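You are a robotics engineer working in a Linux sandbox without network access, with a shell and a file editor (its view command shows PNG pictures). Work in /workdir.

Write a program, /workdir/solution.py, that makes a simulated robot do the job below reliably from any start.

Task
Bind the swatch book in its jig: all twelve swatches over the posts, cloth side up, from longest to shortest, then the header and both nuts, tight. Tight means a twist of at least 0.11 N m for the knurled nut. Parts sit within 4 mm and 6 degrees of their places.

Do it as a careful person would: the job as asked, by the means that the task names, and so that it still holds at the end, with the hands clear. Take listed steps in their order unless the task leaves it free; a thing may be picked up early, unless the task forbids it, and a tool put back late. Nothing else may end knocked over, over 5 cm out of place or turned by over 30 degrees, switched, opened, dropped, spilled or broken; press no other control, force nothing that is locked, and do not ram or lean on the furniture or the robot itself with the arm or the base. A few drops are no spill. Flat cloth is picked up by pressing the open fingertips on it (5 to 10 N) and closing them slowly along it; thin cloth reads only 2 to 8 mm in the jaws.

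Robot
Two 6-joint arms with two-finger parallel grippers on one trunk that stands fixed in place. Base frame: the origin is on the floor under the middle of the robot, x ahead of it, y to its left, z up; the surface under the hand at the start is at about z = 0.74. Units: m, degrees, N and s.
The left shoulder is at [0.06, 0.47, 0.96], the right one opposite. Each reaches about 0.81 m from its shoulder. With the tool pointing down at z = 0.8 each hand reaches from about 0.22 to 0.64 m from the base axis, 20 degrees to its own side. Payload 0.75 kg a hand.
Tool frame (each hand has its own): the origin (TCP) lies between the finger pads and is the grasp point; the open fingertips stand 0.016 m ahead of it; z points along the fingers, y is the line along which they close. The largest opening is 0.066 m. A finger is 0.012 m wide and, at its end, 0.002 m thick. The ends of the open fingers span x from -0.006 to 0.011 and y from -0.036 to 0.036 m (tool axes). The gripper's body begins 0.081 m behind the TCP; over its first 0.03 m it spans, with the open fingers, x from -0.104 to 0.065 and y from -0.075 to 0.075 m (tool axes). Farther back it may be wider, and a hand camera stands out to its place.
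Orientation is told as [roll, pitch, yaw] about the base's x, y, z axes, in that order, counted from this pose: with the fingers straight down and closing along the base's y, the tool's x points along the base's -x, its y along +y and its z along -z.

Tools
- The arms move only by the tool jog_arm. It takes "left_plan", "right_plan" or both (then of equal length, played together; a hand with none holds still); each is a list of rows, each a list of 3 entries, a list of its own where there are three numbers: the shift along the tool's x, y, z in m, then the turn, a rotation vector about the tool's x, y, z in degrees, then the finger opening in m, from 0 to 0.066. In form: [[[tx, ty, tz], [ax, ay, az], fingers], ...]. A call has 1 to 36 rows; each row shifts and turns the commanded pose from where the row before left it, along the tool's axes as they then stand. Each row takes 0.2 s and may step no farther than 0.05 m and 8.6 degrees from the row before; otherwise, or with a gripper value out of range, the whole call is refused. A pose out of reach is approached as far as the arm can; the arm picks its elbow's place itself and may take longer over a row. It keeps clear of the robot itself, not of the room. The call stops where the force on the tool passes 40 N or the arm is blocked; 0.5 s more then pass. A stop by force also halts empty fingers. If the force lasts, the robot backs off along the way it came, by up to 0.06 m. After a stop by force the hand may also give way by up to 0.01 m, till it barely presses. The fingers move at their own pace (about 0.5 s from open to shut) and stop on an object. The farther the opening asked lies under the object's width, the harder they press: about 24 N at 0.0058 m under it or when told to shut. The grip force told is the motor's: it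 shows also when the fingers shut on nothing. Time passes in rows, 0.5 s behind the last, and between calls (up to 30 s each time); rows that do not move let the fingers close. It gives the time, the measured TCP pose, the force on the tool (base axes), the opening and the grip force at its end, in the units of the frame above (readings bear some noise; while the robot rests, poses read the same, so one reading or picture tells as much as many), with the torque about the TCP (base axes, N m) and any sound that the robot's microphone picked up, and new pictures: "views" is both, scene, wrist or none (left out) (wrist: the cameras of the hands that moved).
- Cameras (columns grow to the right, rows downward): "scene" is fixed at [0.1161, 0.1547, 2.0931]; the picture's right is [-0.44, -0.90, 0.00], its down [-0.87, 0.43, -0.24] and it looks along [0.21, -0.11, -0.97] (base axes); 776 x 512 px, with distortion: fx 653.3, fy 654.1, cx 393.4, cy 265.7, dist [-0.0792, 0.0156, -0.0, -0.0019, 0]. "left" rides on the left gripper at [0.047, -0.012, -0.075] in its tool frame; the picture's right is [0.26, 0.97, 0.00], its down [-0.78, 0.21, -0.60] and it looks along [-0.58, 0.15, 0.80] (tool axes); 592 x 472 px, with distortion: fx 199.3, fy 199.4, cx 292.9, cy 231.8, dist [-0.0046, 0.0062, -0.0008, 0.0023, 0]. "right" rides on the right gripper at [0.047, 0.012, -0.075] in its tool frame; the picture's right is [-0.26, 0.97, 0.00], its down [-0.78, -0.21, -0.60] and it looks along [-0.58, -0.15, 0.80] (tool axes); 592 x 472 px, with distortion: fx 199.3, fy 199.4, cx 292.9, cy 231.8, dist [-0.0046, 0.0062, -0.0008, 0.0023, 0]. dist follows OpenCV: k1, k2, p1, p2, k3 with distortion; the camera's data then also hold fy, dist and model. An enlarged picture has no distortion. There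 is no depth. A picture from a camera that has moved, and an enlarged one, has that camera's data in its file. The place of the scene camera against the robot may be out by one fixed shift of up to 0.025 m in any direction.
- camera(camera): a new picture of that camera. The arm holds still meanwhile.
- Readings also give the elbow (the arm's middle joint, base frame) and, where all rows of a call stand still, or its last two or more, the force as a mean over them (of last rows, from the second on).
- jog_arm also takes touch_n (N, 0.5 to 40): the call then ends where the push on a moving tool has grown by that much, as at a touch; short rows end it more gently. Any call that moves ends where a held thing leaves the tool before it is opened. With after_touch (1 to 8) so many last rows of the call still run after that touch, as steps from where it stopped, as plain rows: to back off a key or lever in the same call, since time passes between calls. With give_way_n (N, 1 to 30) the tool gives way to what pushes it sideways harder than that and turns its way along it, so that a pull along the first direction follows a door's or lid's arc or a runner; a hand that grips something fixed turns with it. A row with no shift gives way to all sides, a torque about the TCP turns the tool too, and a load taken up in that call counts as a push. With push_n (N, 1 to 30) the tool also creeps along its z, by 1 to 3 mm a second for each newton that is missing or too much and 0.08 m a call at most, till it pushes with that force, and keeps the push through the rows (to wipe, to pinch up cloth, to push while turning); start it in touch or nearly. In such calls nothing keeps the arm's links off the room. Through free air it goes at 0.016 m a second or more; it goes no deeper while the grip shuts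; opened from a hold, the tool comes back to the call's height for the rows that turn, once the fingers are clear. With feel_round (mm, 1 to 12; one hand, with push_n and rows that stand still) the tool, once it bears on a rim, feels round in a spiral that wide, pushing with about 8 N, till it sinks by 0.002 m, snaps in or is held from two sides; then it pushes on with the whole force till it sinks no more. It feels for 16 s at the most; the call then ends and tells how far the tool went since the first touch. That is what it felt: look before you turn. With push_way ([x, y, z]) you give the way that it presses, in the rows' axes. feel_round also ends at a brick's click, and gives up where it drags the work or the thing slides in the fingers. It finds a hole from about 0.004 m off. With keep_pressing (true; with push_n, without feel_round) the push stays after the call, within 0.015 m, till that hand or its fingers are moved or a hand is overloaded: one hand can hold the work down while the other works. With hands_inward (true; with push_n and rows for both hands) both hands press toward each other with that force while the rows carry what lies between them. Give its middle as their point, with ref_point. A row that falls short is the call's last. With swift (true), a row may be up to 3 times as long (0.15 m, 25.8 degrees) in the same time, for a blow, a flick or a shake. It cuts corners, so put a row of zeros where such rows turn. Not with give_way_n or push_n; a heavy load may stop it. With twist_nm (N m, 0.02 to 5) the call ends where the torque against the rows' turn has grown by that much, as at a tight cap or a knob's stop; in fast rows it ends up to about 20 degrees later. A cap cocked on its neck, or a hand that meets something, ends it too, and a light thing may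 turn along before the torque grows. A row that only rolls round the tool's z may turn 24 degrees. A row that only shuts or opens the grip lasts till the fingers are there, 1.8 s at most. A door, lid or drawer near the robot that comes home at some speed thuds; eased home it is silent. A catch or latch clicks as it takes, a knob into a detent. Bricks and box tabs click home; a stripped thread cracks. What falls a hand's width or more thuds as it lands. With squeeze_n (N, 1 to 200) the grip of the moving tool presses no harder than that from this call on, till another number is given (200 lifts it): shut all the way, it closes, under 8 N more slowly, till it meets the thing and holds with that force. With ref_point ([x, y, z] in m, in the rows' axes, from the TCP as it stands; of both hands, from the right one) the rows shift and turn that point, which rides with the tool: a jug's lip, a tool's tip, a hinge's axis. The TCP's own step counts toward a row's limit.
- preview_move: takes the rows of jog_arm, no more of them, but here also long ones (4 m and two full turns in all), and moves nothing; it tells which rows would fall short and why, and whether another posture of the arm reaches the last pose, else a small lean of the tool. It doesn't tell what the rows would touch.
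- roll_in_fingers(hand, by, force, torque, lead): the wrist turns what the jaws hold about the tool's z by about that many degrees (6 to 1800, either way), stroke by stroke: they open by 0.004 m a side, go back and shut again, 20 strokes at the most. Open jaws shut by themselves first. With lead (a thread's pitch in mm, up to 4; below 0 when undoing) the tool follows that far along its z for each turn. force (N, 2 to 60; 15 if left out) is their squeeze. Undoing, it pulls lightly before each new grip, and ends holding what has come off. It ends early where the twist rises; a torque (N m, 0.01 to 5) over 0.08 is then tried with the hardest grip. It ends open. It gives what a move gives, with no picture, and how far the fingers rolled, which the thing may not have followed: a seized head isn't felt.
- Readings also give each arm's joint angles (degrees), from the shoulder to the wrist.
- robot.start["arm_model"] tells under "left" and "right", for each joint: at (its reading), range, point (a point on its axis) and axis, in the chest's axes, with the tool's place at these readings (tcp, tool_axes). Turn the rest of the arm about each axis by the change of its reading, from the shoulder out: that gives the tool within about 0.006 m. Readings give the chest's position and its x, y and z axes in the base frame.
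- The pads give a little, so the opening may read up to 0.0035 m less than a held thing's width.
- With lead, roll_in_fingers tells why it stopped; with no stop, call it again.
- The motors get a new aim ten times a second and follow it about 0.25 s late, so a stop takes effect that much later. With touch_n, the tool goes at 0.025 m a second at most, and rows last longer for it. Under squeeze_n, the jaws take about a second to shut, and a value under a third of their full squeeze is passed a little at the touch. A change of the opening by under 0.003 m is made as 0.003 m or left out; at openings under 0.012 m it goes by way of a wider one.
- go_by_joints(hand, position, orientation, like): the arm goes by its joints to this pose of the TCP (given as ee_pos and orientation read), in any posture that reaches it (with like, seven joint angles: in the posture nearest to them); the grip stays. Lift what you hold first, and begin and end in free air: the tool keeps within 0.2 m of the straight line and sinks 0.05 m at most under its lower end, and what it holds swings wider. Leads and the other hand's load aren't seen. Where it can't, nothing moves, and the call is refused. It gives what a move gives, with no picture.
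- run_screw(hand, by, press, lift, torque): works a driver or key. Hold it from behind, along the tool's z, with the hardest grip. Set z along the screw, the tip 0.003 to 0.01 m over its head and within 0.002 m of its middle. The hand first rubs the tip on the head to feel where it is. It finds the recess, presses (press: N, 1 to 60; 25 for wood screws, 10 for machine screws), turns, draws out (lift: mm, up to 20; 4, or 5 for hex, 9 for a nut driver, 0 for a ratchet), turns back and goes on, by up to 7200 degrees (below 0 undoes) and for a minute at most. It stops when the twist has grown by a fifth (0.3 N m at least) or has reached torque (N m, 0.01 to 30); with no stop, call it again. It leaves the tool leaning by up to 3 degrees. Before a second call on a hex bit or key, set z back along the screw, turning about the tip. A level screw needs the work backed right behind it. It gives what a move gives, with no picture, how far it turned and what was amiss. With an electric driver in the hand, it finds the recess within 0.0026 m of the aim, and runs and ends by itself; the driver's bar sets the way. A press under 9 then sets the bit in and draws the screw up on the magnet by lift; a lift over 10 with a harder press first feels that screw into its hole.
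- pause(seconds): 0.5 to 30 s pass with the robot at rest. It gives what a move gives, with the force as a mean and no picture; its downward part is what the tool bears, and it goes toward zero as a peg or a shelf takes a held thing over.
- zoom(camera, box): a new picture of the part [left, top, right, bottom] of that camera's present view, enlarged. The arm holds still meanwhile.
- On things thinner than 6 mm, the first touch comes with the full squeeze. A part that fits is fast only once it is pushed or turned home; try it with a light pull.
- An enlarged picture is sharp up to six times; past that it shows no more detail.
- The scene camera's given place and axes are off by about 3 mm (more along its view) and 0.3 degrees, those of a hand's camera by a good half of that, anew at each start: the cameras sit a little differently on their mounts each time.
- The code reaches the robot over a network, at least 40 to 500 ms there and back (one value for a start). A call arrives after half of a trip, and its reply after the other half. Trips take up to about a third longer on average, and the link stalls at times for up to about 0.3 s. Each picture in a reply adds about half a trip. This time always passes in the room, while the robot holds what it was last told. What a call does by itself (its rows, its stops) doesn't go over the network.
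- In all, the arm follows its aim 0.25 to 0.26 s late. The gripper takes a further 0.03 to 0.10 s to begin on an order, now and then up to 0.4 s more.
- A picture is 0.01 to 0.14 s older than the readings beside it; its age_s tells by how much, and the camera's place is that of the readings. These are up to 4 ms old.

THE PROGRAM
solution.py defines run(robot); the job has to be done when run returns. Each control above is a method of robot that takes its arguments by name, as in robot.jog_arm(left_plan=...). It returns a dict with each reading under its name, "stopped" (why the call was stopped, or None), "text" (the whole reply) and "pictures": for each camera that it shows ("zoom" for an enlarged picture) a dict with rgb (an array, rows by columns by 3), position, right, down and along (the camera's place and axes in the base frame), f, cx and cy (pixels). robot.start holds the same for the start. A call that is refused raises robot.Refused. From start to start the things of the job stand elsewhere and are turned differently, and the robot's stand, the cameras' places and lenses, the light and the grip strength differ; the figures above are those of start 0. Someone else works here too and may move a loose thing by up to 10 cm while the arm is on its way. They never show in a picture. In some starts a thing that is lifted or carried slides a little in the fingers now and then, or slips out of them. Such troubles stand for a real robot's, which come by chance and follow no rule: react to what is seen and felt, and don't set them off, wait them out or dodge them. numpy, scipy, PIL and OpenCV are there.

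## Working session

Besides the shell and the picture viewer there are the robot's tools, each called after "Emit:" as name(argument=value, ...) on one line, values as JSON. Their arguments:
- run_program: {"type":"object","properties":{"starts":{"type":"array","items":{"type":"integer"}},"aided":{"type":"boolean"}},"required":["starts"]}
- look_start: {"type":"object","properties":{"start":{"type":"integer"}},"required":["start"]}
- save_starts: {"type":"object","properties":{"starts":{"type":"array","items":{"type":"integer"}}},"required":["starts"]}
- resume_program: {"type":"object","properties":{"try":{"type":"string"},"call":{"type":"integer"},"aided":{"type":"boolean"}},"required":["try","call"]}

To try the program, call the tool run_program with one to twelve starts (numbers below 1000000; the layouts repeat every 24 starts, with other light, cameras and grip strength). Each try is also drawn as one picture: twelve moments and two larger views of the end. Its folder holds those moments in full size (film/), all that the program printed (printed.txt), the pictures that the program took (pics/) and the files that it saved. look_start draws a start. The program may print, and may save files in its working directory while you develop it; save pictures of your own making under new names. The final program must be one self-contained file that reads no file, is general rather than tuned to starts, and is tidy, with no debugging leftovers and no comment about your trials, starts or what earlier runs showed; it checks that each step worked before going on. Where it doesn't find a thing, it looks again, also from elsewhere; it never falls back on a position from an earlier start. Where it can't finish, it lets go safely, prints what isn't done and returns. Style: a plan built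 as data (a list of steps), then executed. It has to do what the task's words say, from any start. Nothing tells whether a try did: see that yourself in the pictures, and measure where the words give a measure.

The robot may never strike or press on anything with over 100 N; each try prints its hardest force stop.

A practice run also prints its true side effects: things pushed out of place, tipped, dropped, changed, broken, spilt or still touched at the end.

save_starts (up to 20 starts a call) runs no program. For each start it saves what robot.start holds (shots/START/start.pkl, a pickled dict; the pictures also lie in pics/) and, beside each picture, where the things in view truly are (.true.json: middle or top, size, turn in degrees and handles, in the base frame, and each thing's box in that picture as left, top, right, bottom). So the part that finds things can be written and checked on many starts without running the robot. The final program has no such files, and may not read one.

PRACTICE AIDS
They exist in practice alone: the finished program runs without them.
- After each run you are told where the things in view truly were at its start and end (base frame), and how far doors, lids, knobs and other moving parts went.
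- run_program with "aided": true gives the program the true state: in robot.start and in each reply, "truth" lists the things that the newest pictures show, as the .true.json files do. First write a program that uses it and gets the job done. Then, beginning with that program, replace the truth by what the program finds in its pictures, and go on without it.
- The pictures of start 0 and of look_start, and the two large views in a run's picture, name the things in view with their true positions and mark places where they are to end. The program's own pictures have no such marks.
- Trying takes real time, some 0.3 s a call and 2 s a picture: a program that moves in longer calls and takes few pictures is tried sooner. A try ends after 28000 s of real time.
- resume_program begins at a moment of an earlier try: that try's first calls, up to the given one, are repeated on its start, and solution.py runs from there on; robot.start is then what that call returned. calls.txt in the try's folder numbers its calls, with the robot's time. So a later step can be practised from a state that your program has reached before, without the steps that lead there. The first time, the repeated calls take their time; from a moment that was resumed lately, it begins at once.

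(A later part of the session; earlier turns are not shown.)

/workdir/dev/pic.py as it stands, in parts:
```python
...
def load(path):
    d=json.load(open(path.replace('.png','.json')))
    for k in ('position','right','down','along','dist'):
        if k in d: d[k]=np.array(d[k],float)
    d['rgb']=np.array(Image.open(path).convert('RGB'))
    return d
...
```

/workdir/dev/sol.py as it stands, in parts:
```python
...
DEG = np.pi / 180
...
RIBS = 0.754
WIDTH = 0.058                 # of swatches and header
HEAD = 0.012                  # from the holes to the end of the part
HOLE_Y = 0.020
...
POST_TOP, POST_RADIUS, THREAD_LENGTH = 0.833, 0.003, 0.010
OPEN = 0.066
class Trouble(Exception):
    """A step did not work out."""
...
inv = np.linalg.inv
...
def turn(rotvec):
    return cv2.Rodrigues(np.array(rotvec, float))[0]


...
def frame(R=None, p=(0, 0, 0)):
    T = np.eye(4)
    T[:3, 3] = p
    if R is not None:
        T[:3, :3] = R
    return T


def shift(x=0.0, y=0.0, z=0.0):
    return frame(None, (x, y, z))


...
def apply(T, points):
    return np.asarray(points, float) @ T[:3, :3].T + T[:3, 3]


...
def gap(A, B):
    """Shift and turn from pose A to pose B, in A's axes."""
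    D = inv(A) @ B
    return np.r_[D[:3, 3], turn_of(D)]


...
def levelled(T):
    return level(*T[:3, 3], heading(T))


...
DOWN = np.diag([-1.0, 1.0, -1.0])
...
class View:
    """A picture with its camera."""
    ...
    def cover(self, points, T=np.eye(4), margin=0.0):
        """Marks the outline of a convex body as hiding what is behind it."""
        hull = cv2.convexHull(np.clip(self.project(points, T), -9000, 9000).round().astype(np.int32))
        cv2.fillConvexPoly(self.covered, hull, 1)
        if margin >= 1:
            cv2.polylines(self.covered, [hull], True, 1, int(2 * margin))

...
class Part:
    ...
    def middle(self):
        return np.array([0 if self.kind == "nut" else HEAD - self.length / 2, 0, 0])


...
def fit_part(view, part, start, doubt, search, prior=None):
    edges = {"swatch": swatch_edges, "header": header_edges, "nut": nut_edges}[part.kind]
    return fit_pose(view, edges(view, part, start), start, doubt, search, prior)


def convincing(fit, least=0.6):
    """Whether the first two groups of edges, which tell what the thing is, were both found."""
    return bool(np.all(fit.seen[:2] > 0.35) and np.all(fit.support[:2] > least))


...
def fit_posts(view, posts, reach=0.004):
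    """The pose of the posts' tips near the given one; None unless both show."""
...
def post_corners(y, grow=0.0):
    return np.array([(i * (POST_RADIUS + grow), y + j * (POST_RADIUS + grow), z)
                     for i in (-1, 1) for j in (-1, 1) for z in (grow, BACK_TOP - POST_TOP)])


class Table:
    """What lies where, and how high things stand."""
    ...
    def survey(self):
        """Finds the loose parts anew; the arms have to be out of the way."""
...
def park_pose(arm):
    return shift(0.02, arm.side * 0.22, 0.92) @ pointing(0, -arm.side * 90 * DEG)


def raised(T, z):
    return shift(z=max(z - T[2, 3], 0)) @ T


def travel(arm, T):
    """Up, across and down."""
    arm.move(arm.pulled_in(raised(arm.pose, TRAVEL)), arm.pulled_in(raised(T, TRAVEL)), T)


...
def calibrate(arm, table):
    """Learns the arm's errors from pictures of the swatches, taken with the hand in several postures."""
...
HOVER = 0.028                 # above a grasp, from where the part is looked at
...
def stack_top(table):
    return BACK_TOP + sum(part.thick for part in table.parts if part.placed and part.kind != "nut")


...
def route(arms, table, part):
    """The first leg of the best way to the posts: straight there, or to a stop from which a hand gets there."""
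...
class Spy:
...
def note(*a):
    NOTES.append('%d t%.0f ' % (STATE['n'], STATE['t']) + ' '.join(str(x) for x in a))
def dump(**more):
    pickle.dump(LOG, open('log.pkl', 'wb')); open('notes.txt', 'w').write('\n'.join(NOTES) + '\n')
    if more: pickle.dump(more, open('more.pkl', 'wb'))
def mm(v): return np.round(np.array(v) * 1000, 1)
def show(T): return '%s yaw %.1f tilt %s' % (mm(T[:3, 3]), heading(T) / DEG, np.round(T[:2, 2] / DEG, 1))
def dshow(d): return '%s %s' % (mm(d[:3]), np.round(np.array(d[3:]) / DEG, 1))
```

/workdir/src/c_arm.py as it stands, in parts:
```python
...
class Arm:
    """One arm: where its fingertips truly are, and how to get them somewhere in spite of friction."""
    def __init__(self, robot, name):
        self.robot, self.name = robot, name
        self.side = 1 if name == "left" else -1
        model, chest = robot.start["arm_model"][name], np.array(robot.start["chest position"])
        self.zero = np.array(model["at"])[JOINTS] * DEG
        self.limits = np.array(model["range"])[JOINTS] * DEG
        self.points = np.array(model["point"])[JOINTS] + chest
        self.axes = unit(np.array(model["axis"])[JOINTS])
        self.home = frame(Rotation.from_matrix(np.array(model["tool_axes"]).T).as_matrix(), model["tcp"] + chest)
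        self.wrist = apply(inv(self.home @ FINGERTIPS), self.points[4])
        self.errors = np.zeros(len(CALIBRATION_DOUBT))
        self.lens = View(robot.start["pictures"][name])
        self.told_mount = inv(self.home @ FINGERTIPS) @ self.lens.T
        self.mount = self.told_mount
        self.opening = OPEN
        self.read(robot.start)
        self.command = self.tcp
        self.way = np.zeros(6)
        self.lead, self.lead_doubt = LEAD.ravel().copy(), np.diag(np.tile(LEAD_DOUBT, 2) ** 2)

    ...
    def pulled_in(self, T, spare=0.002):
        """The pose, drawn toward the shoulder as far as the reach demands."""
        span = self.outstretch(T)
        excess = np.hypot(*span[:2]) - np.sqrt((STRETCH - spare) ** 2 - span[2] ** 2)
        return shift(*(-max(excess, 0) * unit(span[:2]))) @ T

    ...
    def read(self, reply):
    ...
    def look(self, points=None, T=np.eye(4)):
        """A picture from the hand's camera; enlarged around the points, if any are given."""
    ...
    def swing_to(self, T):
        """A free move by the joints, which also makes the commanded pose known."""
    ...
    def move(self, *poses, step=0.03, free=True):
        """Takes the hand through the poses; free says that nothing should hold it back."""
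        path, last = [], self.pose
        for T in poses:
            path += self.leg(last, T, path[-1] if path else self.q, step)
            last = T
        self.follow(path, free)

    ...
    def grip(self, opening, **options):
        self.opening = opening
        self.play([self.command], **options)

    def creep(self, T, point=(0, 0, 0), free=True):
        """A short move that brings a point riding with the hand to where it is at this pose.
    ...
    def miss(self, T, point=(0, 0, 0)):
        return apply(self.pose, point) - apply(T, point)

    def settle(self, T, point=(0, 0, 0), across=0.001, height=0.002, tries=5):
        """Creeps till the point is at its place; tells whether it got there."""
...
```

```bash
cd /workdir; cat dev/dbg.py dev/t_cal.py dev/build.sh dev/replay.py dev/synth.py dev/mont.py; ls runs
```

```text
# ---- development only
import pickle, traceback
np.set_printoptions(precision=4, suppress=True, linewidth=200)
LOG = []; STATE = {'n': 0, 't': 0}
NOTES = []
class Spy:
    def __init__(s, robot):
        s._r = robot; s.start = robot.start; s.Refused = robot.Refused; s.truth = robot.start.get('truth')
    def __getattr__(s, name):
        def call(**k):
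            r = getattr(s._r, name)(**k); STATE['n'] += 1; STATE['t'] = r.get('time', STATE['t'])
            LOG.append((STATE['n'], name, k, {a: (b if a != 'pictures' else {c: {x: y for x, y in p.items() if x != 'rgb'} for c, p in b.items()}) for a, b in r.items()}))
            if r.get('truth'): s.truth = r['truth']
            if 'heard' in r.get('text', '') or 'sound' in r.get('text', ''): note('SOUND', [l for l in r['text'].split('\n') if 'heard' in l or 'sound' in l])
            return r
        return call
def note(*a):
    NOTES.append('%d t%.0f ' % (STATE['n'], STATE['t']) + ' '.join(str(x) for x in a))
def dump(**more):
    pickle.dump(LOG, open('log.pkl', 'wb')); open('notes.txt', 'w').write('\n'.join(NOTES) + '\n')
    if more: pickle.dump(more, open('more.pkl', 'wb'))
def mm(v): return np.round(np.array(v) * 1000, 1)
def show(T): return '%s yaw %.1f tilt %s' % (mm(T[:3, 3]), heading(T) / DEG, np.round(T[:2, 2] / DEG, 1))
def dshow(d): return '%s %s' % (mm(d[:3]), np.round(np.array(d[3:]) / DEG, 1))
def run(robot):
    robot = Spy(robot)
    arms = [Arm(robot, n) for n in ('left', 'right')]; table = Table(robot)
    try:
        for a in arms: a.swing_to(park_pose(a))
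        table.survey()
        for a in arms:
            calibrate(a, table)
            # views of the posts
            for lean, back, z in ((25, .05, .84), (25, .06, .80), (15, .1, .80)):
                T = a.pulled_in(shift(table.posts[0, 3] - back, table.posts[1, 3], z) @ pointing(lean * DEG))
                travel(a, T); note('arrive', dshow(gap(T, a.pose)))
                v = a.look(np.vstack([post_corners(y, .008) for y in (-.02, .02)]), table.posts); VIEWS.append((STATE['n'], v.T))
            T = a.pulled_in(shift(table.posts[0, 3] - .05, table.posts[1, 3], .86) @ pointing(25 * DEG)); travel(a, T)
            for k in range(3):
                for dz, dx in ((0, -.03), (.015, 0), (.008, 0), (.004, 0), (0, 0), (-.004, 0), (-.012, 0)):
                    U = shift(dx, 0, dz) @ T; a.move(U, step=.01); note('miss', dz, mm(a.pose[:3, 3] - U[:3, 3]), round(wrap(heading(a.pose)) / DEG, 1))
            note('lead', np.round(a.lead.T / DEG, 2).tolist())
            travel(a, park_pose(a))
    except Exception:
        traceback.print_exc()
    finally:
        dump(views=VIEWS, posts=table.posts)
VIEWS = []
#!/bin/bash
# usage: build.sh [test file]  -> solution.py
cd /workdir; cat src/*.py > solution.py
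if [ -n "$1" ]; then cat dev/dbg.py "$1" >> solution.py; fi
cat src/*.py dev/dbg.py > dev/sol.py
python3 -m py_compile solution.py
import sys, glob, json, pickle
sys.path.insert(0,'/workdir/dev')
from pic import load
from sol import *
np.set_printoptions(precision=2, suppress=True, linewidth=200)
class Fake:
    """replays the pictures of a run in order"""
    def __init__(s, run, first=1):
        s.fs=[f for f in sorted(glob.glob(run+'/pics/*.png')) if int(f.split('/')[-1].split('_')[0])>=first]; s.fs.sort(key=lambda f:int(f.split('/')[-1].split('_')[0]))
    def camera(s,camera): return {'pictures':{camera:load(s.fs.pop(0))}}
    def zoom(s,camera,box): return {'pictures':{'zoom':load(s.fs.pop(0))}}
def truth(s):
    return json.load(open(f'/workdir/shots/{s%24}/pics/000_scene.true.json'))['things']
def true_pose(t):
    T=level(*t['centre'][:2],t['foot_top_z'][1],np.radians(t['yaw']+90))
    return T if 'nut' in t['name'] else T@shift(t['size'][1]/2-.012)
SURVEYS=sorted(glob.glob('/workdir/runs/01[01]_start*'))
def num(run): return int(run.split('start')[1].split('/')[0])
def save(img,name='/tmp/m.png',scale=1):
    img=np.clip(img,0,255).astype(np.uint8)
    if scale!=1: img=cv2.resize(img,None,fx=scale,fy=scale,interpolation=cv2.INTER_AREA if scale<1 else cv2.INTER_CUBIC)
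    cv2.imwrite(name,img[...,::-1] if img.ndim==3 else img)
def grid(ims,cols):
    h=max(i.shape[0] for i in ims); w=max(i.shape[1] for i in ims)
    out=np.zeros((h*((len(ims)+cols-1)//cols),w*cols,3),np.float32)
    for k,i in enumerate(ims):
        if i.ndim==2: i=np.repeat(i[...,None],3,2)
        out[k//cols*h:k//cols*h+i.shape[0],k%cols*w:k%cols*w+i.shape[1]]=i
    return out
import sys,time; sys.path.insert(0,'/workdir/dev')
from replay import *
JIG={0:(.452,.02),1:(.402,.12),2:(.452,.02),3:(.452,.07),4:(.402,.12),5:(.452,.02),7:(.452,.02),8:(.452,-.03),10:(.502,.07),12:(.452,.07),14:(.452,-.03),15:(.452,.12),20:(.452,.02),22:(.502,.07),23:(.502,.12)}
def synth(s):
    class R: start=pickle.load(open(f'/workdir/shots/{s}/start.pkl','rb'))
    arms=[Arm(R,h) for h in('left','right')]; tb=Table(None); tr=truth(s)
    names='black brown red orange yellow green teal blue purple pink beige white'.split()
    g=lambda n:[t for t in tr if t['name'].startswith(n)]
    for p,n in zip(tb.swatches,names):
        if g(n): p.T=true_pose(g(n)[0])
    tb.header.T=true_pose(g('book header')[0])
    for p,t in zip(tb.nuts,g('knurled')): p.T=true_pose(t)
    j=g('swatch book back')[0]['centre'][:2] if g('swatch book back') else JIG[s]
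    tb.posts=level(j[0]+.076,j[1],POST_TOP)
    X,Y=np.meshgrid(XS,YS,indexing='ij'); tb.top=np.uint8(X>j[0]-.212); tb.fixed=np.full(X.shape,TABLE,np.float32)
    for near,far in((2,6),(3,7)):
        a,b=[tb.swatches[k].T@shift(*tb.swatches[k].middle()) for k in(near,far)]
        c=a.copy(); c[:3,3]=(a[:3,3]+b[:3,3])/2
        raise_to(tb.fixed,apply(c,[[x,y,-.005] for x in(-.12,.12) for y in(-.127,.127)]))
    for p in tb.swatches: raise_to(tb.fixed,apply(p.T,p.corners())*[1,1,0]+[0,0,RIBS])
    raise_to(tb.fixed,apply(tb.posts,jig_corners()))
    for y in(-.02,.02): raise_to(tb.fixed,apply(tb.posts,post_corners(y)))
    tb.fixed=np.maximum(tb.fixed,np.float32(np.where(X>j[0]+.235,RIBS+2*(X-j[0]-.235),TABLE)))
    return arms,tb
def lean_of(G): return round(np.arctan2(G[0,2],-G[2,2])/DEG)
if __name__=='__main__':
  for s in map(int,sys.argv[1:]):
    try: arms,tb=synth(s)
    except Exception as e: print(s,'synth',repr(e)); continue
    out=[]; t0=time.time()
    for p in tb.swatches+[tb.header]:
        try:
            l=route(arms,tb,p); o='%s%d'%(l.arm.name[0],lean_of(l.grasp))
            if l.stop is not None: o+='>%s>%s%d'%('rib' if l.stop[2,3]>.755 else 'tab',l.then.arm.name[0],lean_of(l.then.grasp))
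            out.append(o+'(%.1f)'%l.cost)
        except Trouble as e: out.append('FAIL')
        if p.kind=='swatch': tb.slots.append(p.T@shift(*p.middle()))
        p.T=shift(z=stack_top(tb)+p.thick-POST_TOP)@tb.posts; p.placed=True
    print(s,tb.posts[:2,3],' '.join(out),'%.0fs'%(time.time()-t0),flush=True)
import sys
from PIL import Image, ImageDraw
def mont(fs, out, cols=2, scale=1.0):
    ims=[Image.open(f).convert('RGB') for f in fs]
    ims=[i.resize((int(i.width*scale),int(i.height*scale)),Image.LANCZOS) for i in ims]
    w=max(i.width for i in ims); h=max(i.height for i in ims)
    W=Image.new('RGB',(w*cols,h*((len(ims)+cols-1)//cols)))
    for j,i in enumerate(ims):
        ImageDraw.Draw(i).text((3,3),fs[j].split('/')[-1],fill=(255,255,0))
        W.paste(i,((j%cols)*w,(j//cols)*h))
    W.save(out)
if __name__=='__main__':
    mont(sys.argv[3:], '/tmp/m.png', int(sys.argv[1]), float(sys.argv[2]))
003_start1
004_start1
005_start1
006_start1
007_start0
007_start6
008_start0
009_start0
010_start17
010_start4
011_start10
011_start20
011_start25
011_start3
011_start32
011_start38
011_start42
011_start9
012_start6
```

View /workdir/start0/pics/000_scene.png

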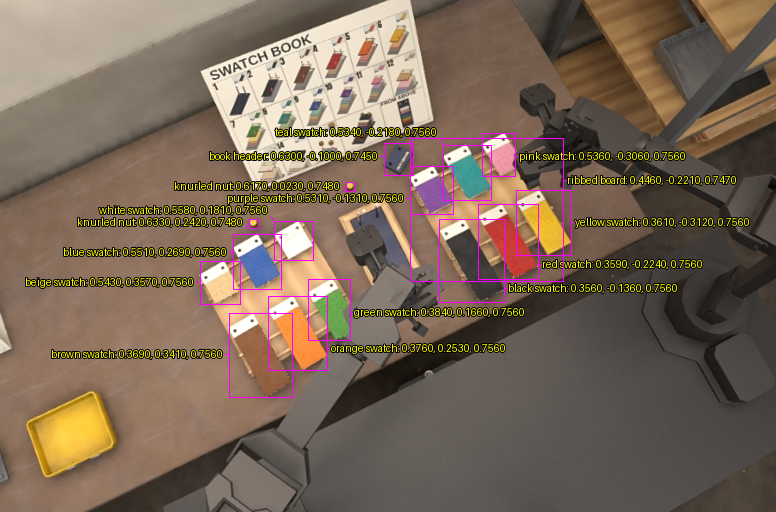

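```bash
cd /workdir; cat > src/h_carry.py <<'EOF'
# ---------------------------------------------------------------- taking a part and setting it down

SQUEEZE = 0.006               # how far under a part's width the fingers are told to go


def head_corners(part, grow):
    corners = part.corners(grow)
    return np.maximum(corners, (-0.05, -1, -1))


def refit(arm, part):
    """The pose of a lying part as the hand's camera shows it; None if it is not about where it was."""
    view = arm.look(head_corners(part, 0.012), part.T)
    fit = fit_part(view, part, part.T, [0.006, 0.006, 0.003, 1 * DEG, 1 * DEG, 4 * DEG], 0.005)
    note("  refit", part.name, dshow(gap(part.T, fit.T)), fit.seen.round(2), fit.support.round(2))
    return fit.T if convincing(fit) else None


def inspect(arm, view=None):
    """Measures anew how the held part sits in the fingers."""
    part = arm.held
    if abs(arm.width - WIDTH) > 0.005:
        raise Trouble("%s is not in the fingers" % part.name)
    view = view or arm.look(head_corners(part, 0.012), arm.pose @ arm.load)
    for pitch in np.array([0, 8, -8, 16, -16, 26, -26]) * DEG:
        start = view.hand @ frame(turn((0, pitch, 0))) @ arm.load
        fit = fit_part(view, part, start, [0.004, 0.002, 0.004, 3 * DEG, 6 * DEG, 2 * DEG], 0.004)
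        note("  inspect", dshow(gap(view.hand @ arm.load, fit.T)), fit.seen.round(2), fit.support.round(2), "at", show(fit.T))
        if convincing(fit):
            arm.load = inv(view.hand) @ fit.T
            return fit.T
    raise Trouble("%s is not to be seen in the fingers" % part.name)


def take(arm, table, part, grasp):
    """Picks a flat part up by its sides."""
    arm.opening = OPEN
    travel(arm, arm.pulled_in(shift(z=HOVER) @ part.T @ grasp))
    for rise in (0.009, -0.0025):
        seen = refit(arm, part)
        if seen is None:
            raise Trouble("%s is not where it was" % part.name)
        part.T = levelled(seen)
        goal = shift(z=rise) @ part.T @ grasp
        arm.move(goal, step=0.008, free=rise > 0)
        note("  down", dshow(gap(goal, arm.pose)), mm(arm.miss(goal)))
    arm.grip(WIDTH - SQUEEZE - 0.002)
    note("  grip", mm(arm.width), arm.reply[arm.name + "_finger_force"], mm(arm.miss(goal)))
    lying = inv(arm.pose) @ part.T
    pitch = np.arctan2(lying[2, 0], -lying[0, 0])
    arm.held, arm.load = part, shift(lying[0, 3], 0, lying[2, 3]) @ frame(turn((0, pitch, 0)) @ DOWN)
    if part.T[2, 3] - part.thick > RIBS - 0.004:
        table.slots.append(part.T @ shift(*part.middle()))
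    arm.move(arm.pulled_in(shift(z=0.03) @ arm.pose), step=0.01)
    inspect(arm)


def let_go(arm):
    arm.grip(OPEN)
    arm.held = None


def set_down(arm, table, stop):
    """Lays the held part on the table or the ribs."""
    part = arm.held
    travel(arm, arm.pulled_in(shift(z=0.015) @ stop @ inv(arm.load)))
    inspect(arm)
    arm.move(shift(z=0.005) @ stop @ inv(arm.load), step=0.008)
    arm.move(shift(z=-0.001) @ stop @ inv(arm.load), step=0.008, free=False)
    let_go(arm)
    part.T = stop
    arm.move(arm.pulled_in(shift(z=HOVER) @ arm.pose), step=0.01)
    seen = refit(arm, part)
    if seen is None:
        raise Trouble("%s does not lie where it was set down" % part.name)
    part.T = seen


# ---------------------------------------------------------------- over the posts

def both_posts(grow):
    return np.vstack([post_corners(y, grow) for y in (-HOLE_Y, HOLE_Y)])


def sight_posts(arm, table, posts):
    """Brings the held part up behind the posts and measures both in one picture."""
    part = arm.held
    top = max(POST_TOP - 0.010, stack_top(table) + part.thick + 0.010)
    behind = shift(z=top - POST_TOP) @ posts @ shift(-HEAD - 0.016 - (top - POST_TOP + 0.010) * 0.8)
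    travel(arm, arm.pulled_in(behind @ shift(-0.012) @ inv(arm.load)))
    arm.move(behind @ inv(arm.load), step=0.008)
    shown = np.vstack([apply(posts, np.maximum(both_posts(0.008), (-1, -1, -0.025))), apply(arm.pose @ arm.load, head_corners(part, 0.003))])
    view = arm.look(shown)
    view.cover(part.corners(0.0005), inspect(arm, view))
    found = fit_posts(view, posts)
    note("  posts", None if found is None else mm(found[:3, 3] - table.posts[:3, 3]))
    if found is None:
        raise Trouble("the posts are not to be seen")
    return found


def thread(arm, table):
    """Brings the held flat part down over the posts and leaves it on the stack."""
    part, posts = arm.held, table.posts
    for attempt in range(5):
        posts = sight_posts(arm, table, posts)

        def hand_at(clearance):
            return shift(z=clearance + part.thick) @ posts @ inv(arm.load)
        holes = arm.load[:3, 3]
        arm.move(raised(arm.pose, hand_at(0.008)[2, 3]), hand_at(0.008), step=0.008)
        note("   above", mm(arm.miss(hand_at(0.008), holes)))
        arm.creep(hand_at(0.005), holes)
        note("   above", mm(arm.miss(hand_at(0.005), holes)))
        arm.settle(hand_at(0.0025), holes, across=0.0009)
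        arm.creep(hand_at(-0.008), holes, free=False)
        note("   lowered", mm(arm.miss(hand_at(-0.008), holes)))
        seen = inspect(arm)
        depth = posts[2, 3] - apply(seen, [(0, y, -part.thick) for y in (-HOLE_Y, HOLE_Y)])[:, 2].max()
        note("  DEPTH", part.name, arm.name, attempt, mm(depth), mm(seen[:3, 3] - posts[:3, 3]))
        if depth > 0.0035:
            break
        arm.move(hand_at(0.012), step=0.008)
    else:
        raise Trouble("%s did not go over the posts" % part.name)
    low = stack_top(table) + 0.005 - POST_TOP
    for clearance in np.linspace(-0.008, low, int(abs(low + 0.008) / 0.02) + 2)[1:]:
        arm.move(hand_at(clearance), step=0.006, free=False)
        note("   carried", mm(arm.miss(hand_at(clearance), holes)), arm.reply[arm.name + "_force"])
        inspect(arm)
    let_go(arm)
    part.T = shift(z=stack_top(table) + part.thick - POST_TOP) @ posts
    arm.move(arm.pulled_in(shift(z=0.02) @ arm.pose), step=0.01)
    seen = refit(arm, part)
    part.placed = True
EOF
python3 - <<'EOF'
import re
p='/workdir/src/c_arm.py'; s=open(p).read()
s=s.replace("""        self.opening = OPEN
        self.read(robot.start)""","""        self.opening = OPEN
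        self.held = self.load = None          # the part in the fingers, and its pose in the hand's frame
        self.read(robot.start)""")
open(p,'w').write(s)
EOF
cat > dev/t_pick.py <<'EOF'
def run(robot):
    robot = Spy(robot)
    arms = [Arm(robot, n) for n in ('left', 'right')]; table = Table(robot)
    try:
        for a in arms: a.swing_to(park_pose(a))
        table.survey()
        for a in arms:
            calibrate(a, table); travel(a, park_pose(a))
        last = None
        for part in (table.swatches + [table.header])[:COUNT]:
            while not part.placed:
                leg = route(arms, table, part)
                note('== PART', part.name, leg.arm.name, 'lean', round(np.arctan2(leg.grasp[0, 2], -leg.grasp[2, 2]) / DEG), mm(leg.grasp[0, 3]), 'stop' if leg.stop is not None else '')
                if last not in (None, leg.arm): travel(last, park_pose(last))
                last = leg.arm
                take(leg.arm, table, part, leg.grasp)
                if leg.stop is None: thread(leg.arm, table)
                else: set_down(leg.arm, table, leg.stop)
        travel(last, park_pose(last))
    except Exception:
        traceback.print_exc(limit=-3)
    finally:
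        dump()
COUNT = 4
EOF
dev/build.sh dev/t_pick.py
```

```text
(no output)
```

Emit:
run_program(starts=[0], aided=true)

```text
start 0: the program ran to its end; ended at 268 s after 167 calls; force stops 0; side effects: none; picture: runs/013_start0/film.png
truly, at the start (base frame, m): black swatch middle [0.356, -0.136, 0.756], turned -88.0 degrees; brown swatch middle [0.369, 0.341, 0.756], turned -85.0 degrees; red swatch middle [0.359, -0.224, 0.756], turned -88.0 degrees; orange swatch middle [0.376, 0.253, 0.756], turned -85.0 degrees; yellow swatch middle [0.361, -0.312, 0.756], turned -88.0 degrees; green swatch middle [0.384, 0.166, 0.756], turned -85.0 degrees; teal swatch middle [0.534, -0.218, 0.756], turned -88.0 degrees; blue swatch middle [0.551, 0.269, 0.756], turned -85.0 degrees; purple swatch middle [0.531, -0.131, 0.756], turned -88.0 degrees; pink swatch middle [0.536, -0.306, 0.756], turned -88.0 degrees; beige swatch middle [0.543, 0.357, 0.756], turned -85.0 degrees; white swatch middle [0.558, 0.181, 0.756], turned -85.0 degrees; book header middle [0.63, -0.1, 0.745], turned -56.0 degrees; knurled nut middle [0.633, 0.242, 0.748], turned -74.0 degrees; knurled nut middle [0.617, 0.023, 0.748], turned 77.0 degrees; ribbed board middle [0.446, -0.221, 0.747], turned -88.0 degrees
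truly, at the end (base frame, m): black swatch middle [0.454, 0.018, 0.757], turned -90.0 degrees; brown swatch middle [0.459, 0.021, 0.762], turned -91.0 degrees; red swatch middle [0.464, 0.021, 0.767], turned -91.0 degrees; orange swatch middle [0.469, 0.02, 0.772], turned -90.0 degrees; yellow swatch middle [0.361, -0.312, 0.756], turned -88.0 degrees; green swatch middle [0.384, 0.166, 0.756], turned -85.0 degrees; teal swatch middle [0.534, -0.218, 0.756], turned -88.0 degrees; blue swatch middle [0.551, 0.269, 0.756], turned -85.0 degrees; purple swatch middle [0.531, -0.131, 0.756], turned -88.0 degrees; pink swatch middle [0.536, -0.306, 0.756], turned -88.0 degrees; beige swatch middle [0.543, 0.357, 0.756], turned -85.0 degrees; white swatch middle [0.558, 0.181, 0.756], turned -85.0 degrees; book header middle [0.63, -0.1, 0.745], turned -56.0 degrees; knurled nut middle [0.633, 0.242, 0.748], turned -74.0 degrees; knurled nut middle [0.617, 0.023, 0.748], turned 77.0 degrees
```

```bash
cd /workdir; cat runs/013_start0/notes.txt
```

```text
11 t18 cal left 5 fingers 1.00 [ 2.5  0.4 -0.9] before [ 9.5  3.1 -0.9] rms 0.07
13 t22 cal left 5 fingers 1.00 [ 2.4  0.4 -0.8] before [ 0.1 -0.6 -0.1] rms 0.07
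15 t25 cal left 3 fingers 0.99 [ 2.5  0.4 -0.8] before [0.6 2.1 1. ] rms 0.09
17 t28 cal left 5 fingers 1.00 [ 2.4  0.4 -0.5] before [ 0.5  0.2 -0.5] rms 0.11
19 t33 cal left 2 fingers 1.00 [ 2.5  0.5 -0.7] before [ 0.3 -0.   0.6] rms 0.11
21 t40 cal left 1 fingers 1.00 [ 2.4  0.5 -0.6] before [-0.6  0.4 -1. ] rms 0.11
23 t43 cal left 2 fingers 0.97 [ 2.5  0.5 -0.4] before [-1.5 -0.7 -0. ] rms 0.11
25 t46 cal left 1 fingers 1.00 [ 2.5  0.5 -0.7] before [ 0.1 -0.8 -0.6] rms 0.11
27 t50 cal left 3 fingers 1.00 [ 2.5  0.5 -0.7] before [ 0.8  0.8 -1.4] rms 0.12
27 t50 errors [ 0.17 -0.24  0.37 -0.01  0.03  2.46] [-6.1 -3.3  1.3] [-0.1   0.1  -0.06] [ 0.8 -0.2  0.2] [ 0.09  0.   -0.01  0.19 -0.41 -0.25  0.05 -0.01]
30 t59 cal right 5 fingers 1.00 [ 3.  -0.5 -0.3] before [18.1 -3.1 -0.7] rms 0.09
32 t62 cal right 5 fingers 1.00 [ 3.  -0.5 -0.2] before [-0.3  2.6 -0.3] rms 0.10
34 t66 cal right 3 fingers 1.00 [ 3.  -0.5 -0.3] before [ 0.1  1.  -0.2] rms 0.10
36 t69 cal right 4 fingers 1.00 [ 3.  -0.5 -0.3] before [ 0.2 -0.4 -0.3] rms 0.08
38 t74 cal right 2 fingers 0.99 [ 2.9 -0.5 -0.1] before [-0.2  0.3 -0.5] rms 0.09
40 t80 cal right 3 fingers 1.00 [ 3.  -0.5 -0.1] before [-1.6 -0.3 -2.7] rms 0.11
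42 t84 cal right 3 fingers 0.97 [ 3.  -0.5 -0. ] before [ 0.1 -0.3 -0.6] rms 0.11
44 t87 cal right 3 fingers 1.00 [ 2.9 -0.5 -0. ] before [ 0.2  0.8 -0.9] rms 0.11
46 t91 cal right 3 fingers 1.00 [ 3.  -0.5 -0.2] before [ 0.5 -0.6 -0.5] rms 0.12
46 t91 errors [-1.12  0.13  0.13  3.97  0.35  0.18] [-10.3  -7.6   0.6] [ 0.23 -0.18 -0.31] [ 1.1  0.1 -0.1] [-0.08 -0.06  0.   -0.04  0.12  0.06  0.16  0.28]
47 t96 == PART swatch 1 right lean 30 -74.0 
49 t102   refit swatch 1 [0.3 0.4 0.6] [ 0.  -0.4 -0.1] [1.  1.  0.4 0. ] [1. 1. 1. 0.]
50 t104   down [-1.2  0.3  0.7] [-0.  -0.4  0.2] [ 1.4  0.3 -0. ]
51 t104   refit swatch 1 [-0.2  0.2 -0.1] [ 0.  -0.5  0.1] [1.   1.   0.42 0.  ] [1.   1.   0.88 0.  ]
52 t105   down [-1.2  1.7  0.2] [-0.4 -0.1  0.1] [1.1 1.7 0.4]
53 t106   grip 57.0 23.6 [ 0.4  1.3 -0.3]
55 t108   inspect [ 0.  -0.1 -0.5] [-0.4 -0.6 -0.1] [1.   1.   0.37 0.  ] [1. 1. 1. 0.] at [ 417.5 -138.   787.3] yaw 1.2 tilt [-0.3  0.3]
58 t113   inspect [ 0.3 -0.  -0.1] [0.  0.2 0.1] [1.   1.   0.32 0.  ] [1. 1. 1. 0.] at [489.3  12.5 821.9] yaw -0.5 tilt [0.3 0.2]
58 t113    post score 1.47 fall 101
58 t113    post score 1.52 fall 97
58 t113   posts [-0.3  0.6  0.9]
59 t116    above [-0.9  0.3 -1.4]
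60 t117    above [-1.1  0.9 -0.7]
60 t117    settle 0 [-1.1  0.9  1.8] 0.0
61 t118    settle 1 [0.2 1.9 2. ] 0.1
62 t119    settle 2 [-0.3 -0.9 -2.8] 0.0
63 t120    settle 3 [-0.1  0.5 -0.4] 0.0
64 t121    lowered [-0.9  2.   3.9]
65 t121   inspect [-0.4 -0.1  3.1] [ 0.1 -2.4 -0.1] [1.   1.   0.37 0.  ] [1. 1. 1. 0.] at [515.6  17.  838.3] yaw -0.5 tilt [-1.9  0.1]
65 t121   DEPTH swatch 1 right 0 0.5 [-1.5  2.2  4.5]
69 t126   inspect [0.2 0.  0. ] [0.  0.1 0.1] [1.   1.   0.32 0.  ] [1. 1. 1. 0.] at [489.2  15.3 824.9] yaw -0.1 tilt [ 0.  -0.1]
69 t126    post score 1.51 fall 108
69 t126    post score 1.49 fall 101
69 t126   posts [0.1 0.8 1. ]
70 t129    above [ 0.1  0.2 -0.4]
71 t130    above [0.3 0.8 1.6]
71 t130    settle 0 [0.3 0.8 4.1] 0.1
72 t131    settle 1 [0.  0.3 0.7] 0.0
73 t133    lowered [0.7 0.6 1.7]
74 t133   inspect [-0.2  0.   0.1] [-0.  -0.2 -0.1] [1.   1.   0.37 0.  ] [1. 1. 1. 0.] at [517.5  15.2 832.6] yaw -0.6 tilt [0.2 0.1]
74 t133   DEPTH swatch 1 right 1 6.4 [-0.   0.2 -1.5]
75 t135    carried [-0.2  0.3 -0.9] [1.7, 2.8, 2.4]
76 t135   inspect [ 0.1 -0.1  2.4] [ 0.  -1.8 -0.1] [1.   1.   0.37 0.  ] [0.67 0.89 1.   0.  ] at [516.7  14.9 815. ] yaw -0.3 tilt [-1.9  0.4]
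77 t137    carried [-0.5 -0.1 -0.2] [-8.1, -14.1, 1.7]
78 t137   inspect [-0.2  0.   0.1] [-0.  -0.1  0. ] [1.   1.   0.37 0.  ] [0.71 0.91 1.   0.  ] at [516.3  15.  798.7] yaw -0.4 tilt [0.1 0. ]
79 t139    carried [-0.  -1.1  0.3] [0.7, 2.9, 2.6]
80 t139   inspect [0.2 0.1 0. ] [-0.2  0.5 -0.6] [1.   1.   0.37 0.  ] [0.71 0.94 1.   0.  ] at [517.1  14.3 782.7] yaw -0.8 tilt [0.5 0.5]
81 t141    carried [ 0.2 -1.6 -0.1] [0.5, 0.9, 3.1]
82 t141   inspect [-0.1 -0.1  0. ] [ 0.2 -0.5  0.5] [1.   1.   0.37 0.  ] [0.67 0.94 1.   0.  ] at [517.4  13.3 766.3] yaw -0.2 tilt [-0.5  0.2]
85 t144   refit swatch 1 [-0.6 -1.9 -0.6] [ 0.  -0.4  0.2] [1.   1.   0.38 0.  ] [0.67 0.91 1.   0.  ]
85 t144 == PART swatch 2 left lean 20 -69.0 
88 t155   refit swatch 2 [0.  0.  0.3] [ 0.1 -0.3 -0.3] [1.  1.  0.4 0. ] [1. 1. 1. 0.]
89 t157   down [ 0.3 -0.2 -0.5] [-0.1  0.  -0.1] [-0.5 -0.2  0.4]
90 t157   refit swatch 2 [ 0.1 -0.1  0.2] [ 0.  -0.4 -0.1] [1.   1.   0.42 0.  ] [1.   1.   0.92 0.  ]
91 t158   down [ 0.3 -0.4 -0.3] [-0.1  0.  -0.1] [-0.4 -0.4  0.2]
92 t160   grip 57.0 24.0 [-0.1 -1.5 -0.2]
94 t161   inspect [-0.   0.1 -0.2] [ 0.  -0.5 -0.1] [1.   1.   0.37 0.  ] [1. 1. 1. 0.] at [430.3 340.7 790.7] yaw 4.5 tilt [-0.7  0. ]
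97 t167   inspect [0. 0. 0.] [ 0.  -0.1  0. ] [1.   1.   0.35 0.  ] [1. 1. 1. 0.] at [487.7  14.6 820.9] yaw -0.3 tilt [ 0.2 -0.2]
97 t167    post score 1.67 fall 100
97 t167    post score 1.58 fall 82
97 t167   posts [-0.7 -0.8  0.5]
98 t170    above [-0.1 -0.2 -1. ]
99 t171    above [ 0.2 -0.9  1.5]
99 t171    settle 0 [ 0.2 -0.9  4. ] 0.0
100 t172    settle 1 [ 0.2 -1.4  0.9] 0.0
101 t173    settle 2 [-0.  -1.   0.4] 0.0
102 t174    settle 3 [-0.6  0.3  0.2] 0.0
103 t176    lowered [-0.6  0.9 -1.2]
104 t176   inspect [ 0.2  0.  -0.1] [0.  0.1 0.1] [1.   1.   0.37 0.  ] [0.88 0.91 1.   0.  ] at [516.3  14.4 829.4] yaw -0.4 tilt [ 0.7 -0.7]
104 t176   DEPTH swatch 2 left 0 8.8 [-0.4  0.9 -4.1]
105 t178    carried [ 0.2  1.1 -0.7] [2.5, -2.4, 3.4]
106 t178   inspect [-0.3 -0.   0.1] [-0.1 -0.2 -0.1] [1.   1.   0.37 0.  ] [0.75 0.91 1.   0.  ] at [516.5  14.6 810. ] yaw -0.3 tilt [ 0.1 -0.1]
107 t180    carried [-0.4  1.3 -0.9] [1.6, -2.8, 2.6]
108 t180   inspect [ 0.2 -0.  -0.1] [0.2 0.6 0.5] [1.   1.   0.35 0.  ] [0.79 0.91 1.   0.  ] at [516.5  14.6 789.8] yaw 0.1 tilt [ 0.6 -0.3]
109 t182    carried [-0.3  2.  -1.7] [-1.4, 0.8, 3.2]
110 t182   inspect [-0.2  0.1  0. ] [-0.2 -0.6 -0.5] [1.   1.   0.37 0.  ] [0.67 0.89 1.   0.  ] at [516.2  15.7 768.9] yaw -0.8 tilt [-0.2 -0.3]
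113 t185   refit swatch 2 [-1.1  2.1  0.6] [-0.4  0.5 -1.2] [1.   1.   0.37 0.  ] [0.75 0.83 0.86 0.  ]
113 t185 == PART swatch 3 right lean 30 -64.0 
116 t196   refit swatch 3 [0.4 0.5 0.3] [-0.  -0.5 -0.1] [1.   1.   0.45 0.  ] [1. 1. 1. 0.]
117 t197   down [-1.9  0.7 -0. ] [-0.  -0.3 -0. ] [1.6 0.8 1. ]
118 t197   refit swatch 3 [-0.   0.3  0.3] [-0.  -0.7 -0. ] [1.   1.   0.47 0.  ] [1. 1. 1. 0.]
119 t199   down [ 0.1  0.6 -0.5] [-0.3  0.1 -0.4] [-0.3  0.6  0.3]
120 t200   grip 57.0 24.0 [-0.7  0.5 -0.6]
122 t202   inspect [-0.  -0.6 -0.6] [-0.2 -0.6 -0.5] [1.   1.   0.37 0.  ] [1. 1. 1. 0.] at [ 410.9 -225.9  791.3] yaw 0.8 tilt [-0.7 -0.4]
125 t207   inspect [ 0.3 -0.  -0. ] [-0.   0.1  0. ] [1.   1.   0.35 0.  ] [1.   0.97 1.   0.  ] at [489.1  12.9 820.3] yaw -0.3 tilt [0.3 0.3]
125 t207    post score 1.45 fall 102
125 t207    post score 1.57 fall 95
125 t207   posts [-1.1  1.   0.8]
126 t210    above [-0.  -0.4 -1.5]
127 t211    above [ 0.  -0.8 -2.7]
127 t211    settle 0 [ 0.  -0.8 -0.2] 0.0
128 t213    lowered [ 0.3 -0.3 -1.6]
129 t213   inspect [ 0.1 -0.  -0. ] [-0.1 -0.  -0.1] [1.   1.   0.37 0.  ] [0.88 0.94 1.   0.  ] at [516.   14.7 829.6] yaw -0.5 tilt [0.5 0.7]
129 t213   DEPTH swatch 3 right 0 9.0 [-0.3 -0.6 -4.3]
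130 t215    carried [ 0.1 -1.7 -0.3] [0.9, 1.6, 2.7]
131 t215   inspect [0.1 0.  0. ] [0. 0. 0.] [1.   1.   0.37 0.  ] [0.75 0.89 1.   0.  ] at [516.2  13.7 812.4] yaw -0.4 tilt [0.1 0.4]
132 t217    carried [ 0.4 -2.2 -0.2] [-5.9, -8.8, 3.9]
133 t217   inspect [-0.3  0.   0.1] [ 0.  -0.1  0. ] [1.   1.   0.37 0.  ] [0.71 0.91 1.   0.  ] at [516.  13. 794.] yaw -0.2 tilt [-0.2  0.7]
134 t219    carried [0.9 0.  1.2] [-8.3, -12.9, 3.1]
135 t219   inspect [ 0.1 -0.   0. ] [0. 0. 0.] [1.   1.   0.37 0.  ] [0.71 0.89 1.   0.  ] at [516.7  15.3 777.1] yaw -0.4 tilt [-0.1  0.2]
138 t222   refit swatch 3 [ 0.7 -0.4 -0.8] [ 0.  -0.6 -0.5] [1.   1.   0.45 0.  ] [0.71 0.94 1.   0.  ]
138 t222 == PART swatch 4 left lean 20 -59.0 
141 t233   refit swatch 4 [-0.   0.2  0.4] [ 0.1 -0.5  0. ] [1.   1.   0.45 0.  ] [1. 1. 1. 0.]
142 t235   down [-0.2  0.2  0.5] [-0.  -0.3 -0.1] [ 0.3  0.2 -0.4]
143 t235   refit swatch 4 [ 0.2 -0.1  0.1] [ 0.  -0.5 -0. ] [1.   1.   0.48 0.  ] [1.   1.   0.97 0.  ]
144 t237   down [-0.9 -1.9  0. ] [ 0.2 -0.2  0.4] [ 1.  -1.8  0.3]
145 t238   grip 57.0 23.8 [ 0.8 -2.1 -0.2]
147 t239   inspect [-0.2  0.5 -0.3] [ 0.1 -0.4  0.4] [1.   1.   0.33 0.  ] [1. 1. 1. 0.] at [426.2 250.7 789.6] yaw 4.7 tilt [-0.3 -0.1]
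150 t245   inspect [ 0.1  0.  -0. ] [-0.   0.1 -0. ] [1.   1.   0.33 0.  ] [1. 1. 1. 0.] at [489.4  14.9 822.4] yaw -0.3 tilt [ 0.1 -0. ]
150 t245    post score 1.66 fall 93
150 t245    post score 1.52 fall 78
150 t245   posts [-0.6 -0.   0.7]
151 t248    above [ 0.3  0.5 -1.2]
152 t249    above [ 0.4 -0.2  0.7]
152 t249    settle 0 [ 0.4 -0.2  3.2] 0.0
153 t250    settle 1 [ 1.1 -1.4  2.8] 0.0
154 t251    settle 2 [ 0.9 -1.   1. ] 0.0
155 t252    settle 3 [ 0.1 -0.  -0.6] 0.0
156 t253    lowered [ 1.2 -1.6  3.9]
157 t253   inspect [ 0.2  0.  -0.1] [0.1 0.  0.2] [1.   1.   0.33 0.  ] [1.   1.   0.95 0.  ] at [517.9  12.5 834.9] yaw -0.1 tilt [-0.   0.1]
157 t253   DEPTH swatch 4 left 0 3.7 [ 1.2 -1.7  1.3]
158 t255    carried [ 0.   0.7 -0.7] [-2.7, 3.3, 2.7]
159 t255   inspect [-0.3 -0.   0.1] [-0.1 -0.2 -0.1] [1.   1.   0.33 0.  ] [0.67 0.89 1.   0.  ] at [516.2  14.9 812.3] yaw -0.7 tilt [-0.3 -0. ]
160 t257    carried [ 0.7 -1.   1. ] [-9.3, 11.2, 1.1]
161 t257   inspect [-0.1 -0.   0.1] [-0.  0.  0.] [1.   1.   0.33 0.  ] [0.67 0.89 1.   0.  ] at [517.3  13.2 798.8] yaw -0.5 tilt [-0.2  0.2]
162 t259    carried [0.4 0.4 1.7] [2.1, -3.7, 3.0]
163 t259   inspect [ 0.1  0.  -0. ] [-0.  0. -0.] [1.   1.   0.33 0.  ] [0.62 0.91 1.   0.  ] at [517.3  14.4 782.4] yaw -0.5 tilt [-0.3 -0. ]
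166 t262   refit swatch 4 [ 0.7  0.1 -0.3] [ 0.  -0.4 -0.4] [1.   1.   0.47 0.  ] [0.71 0.89 1.   0.  ]
```

View /workdir/runs/013_start0/film.png

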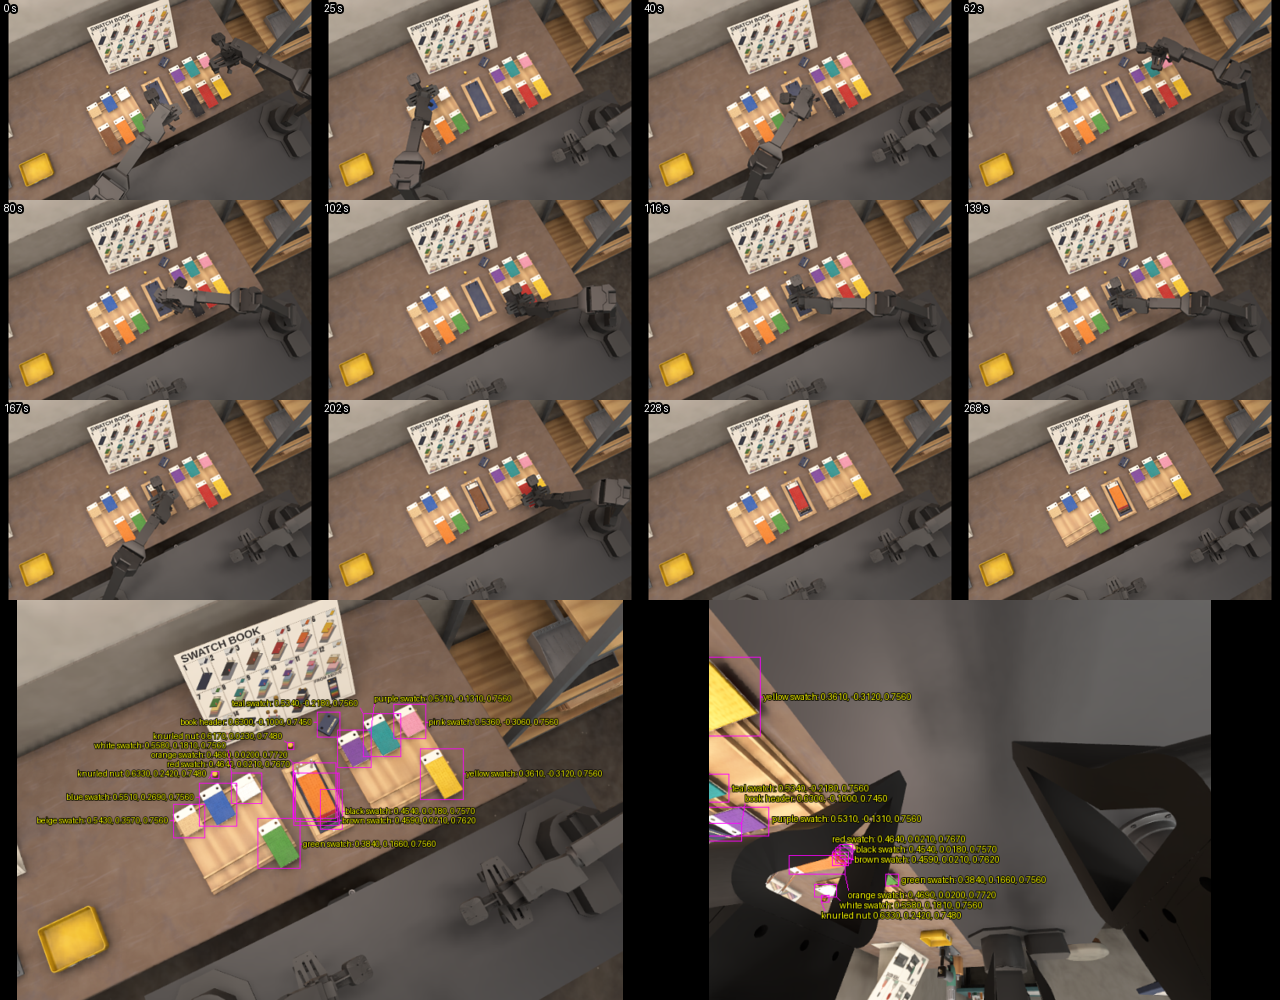

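```bash
cd /workdir; cat >> dev/dbg.py <<'EOF'
def freeze(arms, table):
    import zlib
    A = [{k: v for k, v in a.__dict__.items() if k not in ('robot', 'reply', 'lens', 'held')} for a in arms]
    B = {k: v for k, v in table.__dict__.items() if k not in ('robot', 'swatches', 'header', 'nuts', 'parts')}
    L = [{k: v for k, v in a.lens.__dict__.items() if k not in ('img',)} for a in arms]
    held = [table.parts.index(a.held) if a.held else None for a in arms]
    open('state_%d.bin' % STATE['n'], 'wb').write(zlib.compress(pickle.dumps((A, B, L, held, [(p.T, p.placed) for p in table.parts]))))
def thaw(robot, blob):
    import zlib, base64
    A, B, L, held, P = pickle.loads(zlib.decompress(base64.b64decode(blob)))
    table = Table(robot); table.__dict__.update(B); arms = []
    for p, (T, placed) in zip(table.parts, P): p.T, p.placed = T, placed
    for a, l, h in zip(A, L, held):
        arm = Arm.__new__(Arm); arm.__dict__.update(a); arm.robot = robot
        arm.lens = View.__new__(View); arm.lens.__dict__.update(l); arm.held = None if h is None else table.parts[h]; arms.append(arm)
    return arms, table
EOF
cat > dev/build.sh <<'EOF'
#!/bin/bash
# usage: build.sh [test file] [state file] -> solution.py
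cd /workdir; cat src/*.py > solution.py
if [ -n "$1" ]; then cat dev/dbg.py "$1" >> solution.py; fi
if [ -n "$2" ]; then echo "BLOB = '$(base64 -w0 $2)'" >> solution.py; fi
cat src/*.py dev/dbg.py > dev/sol.py
python3 -m py_compile solution.py
EOF
sed -i 's/^COUNT = 4/COUNT = 13/; s/^        travel(last, park_pose(last))$/        travel(last, park_pose(last)); freeze(arms, table)/' dev/t_pick.py; dev/build.sh dev/t_pick.py
```

```text
(no output)
```

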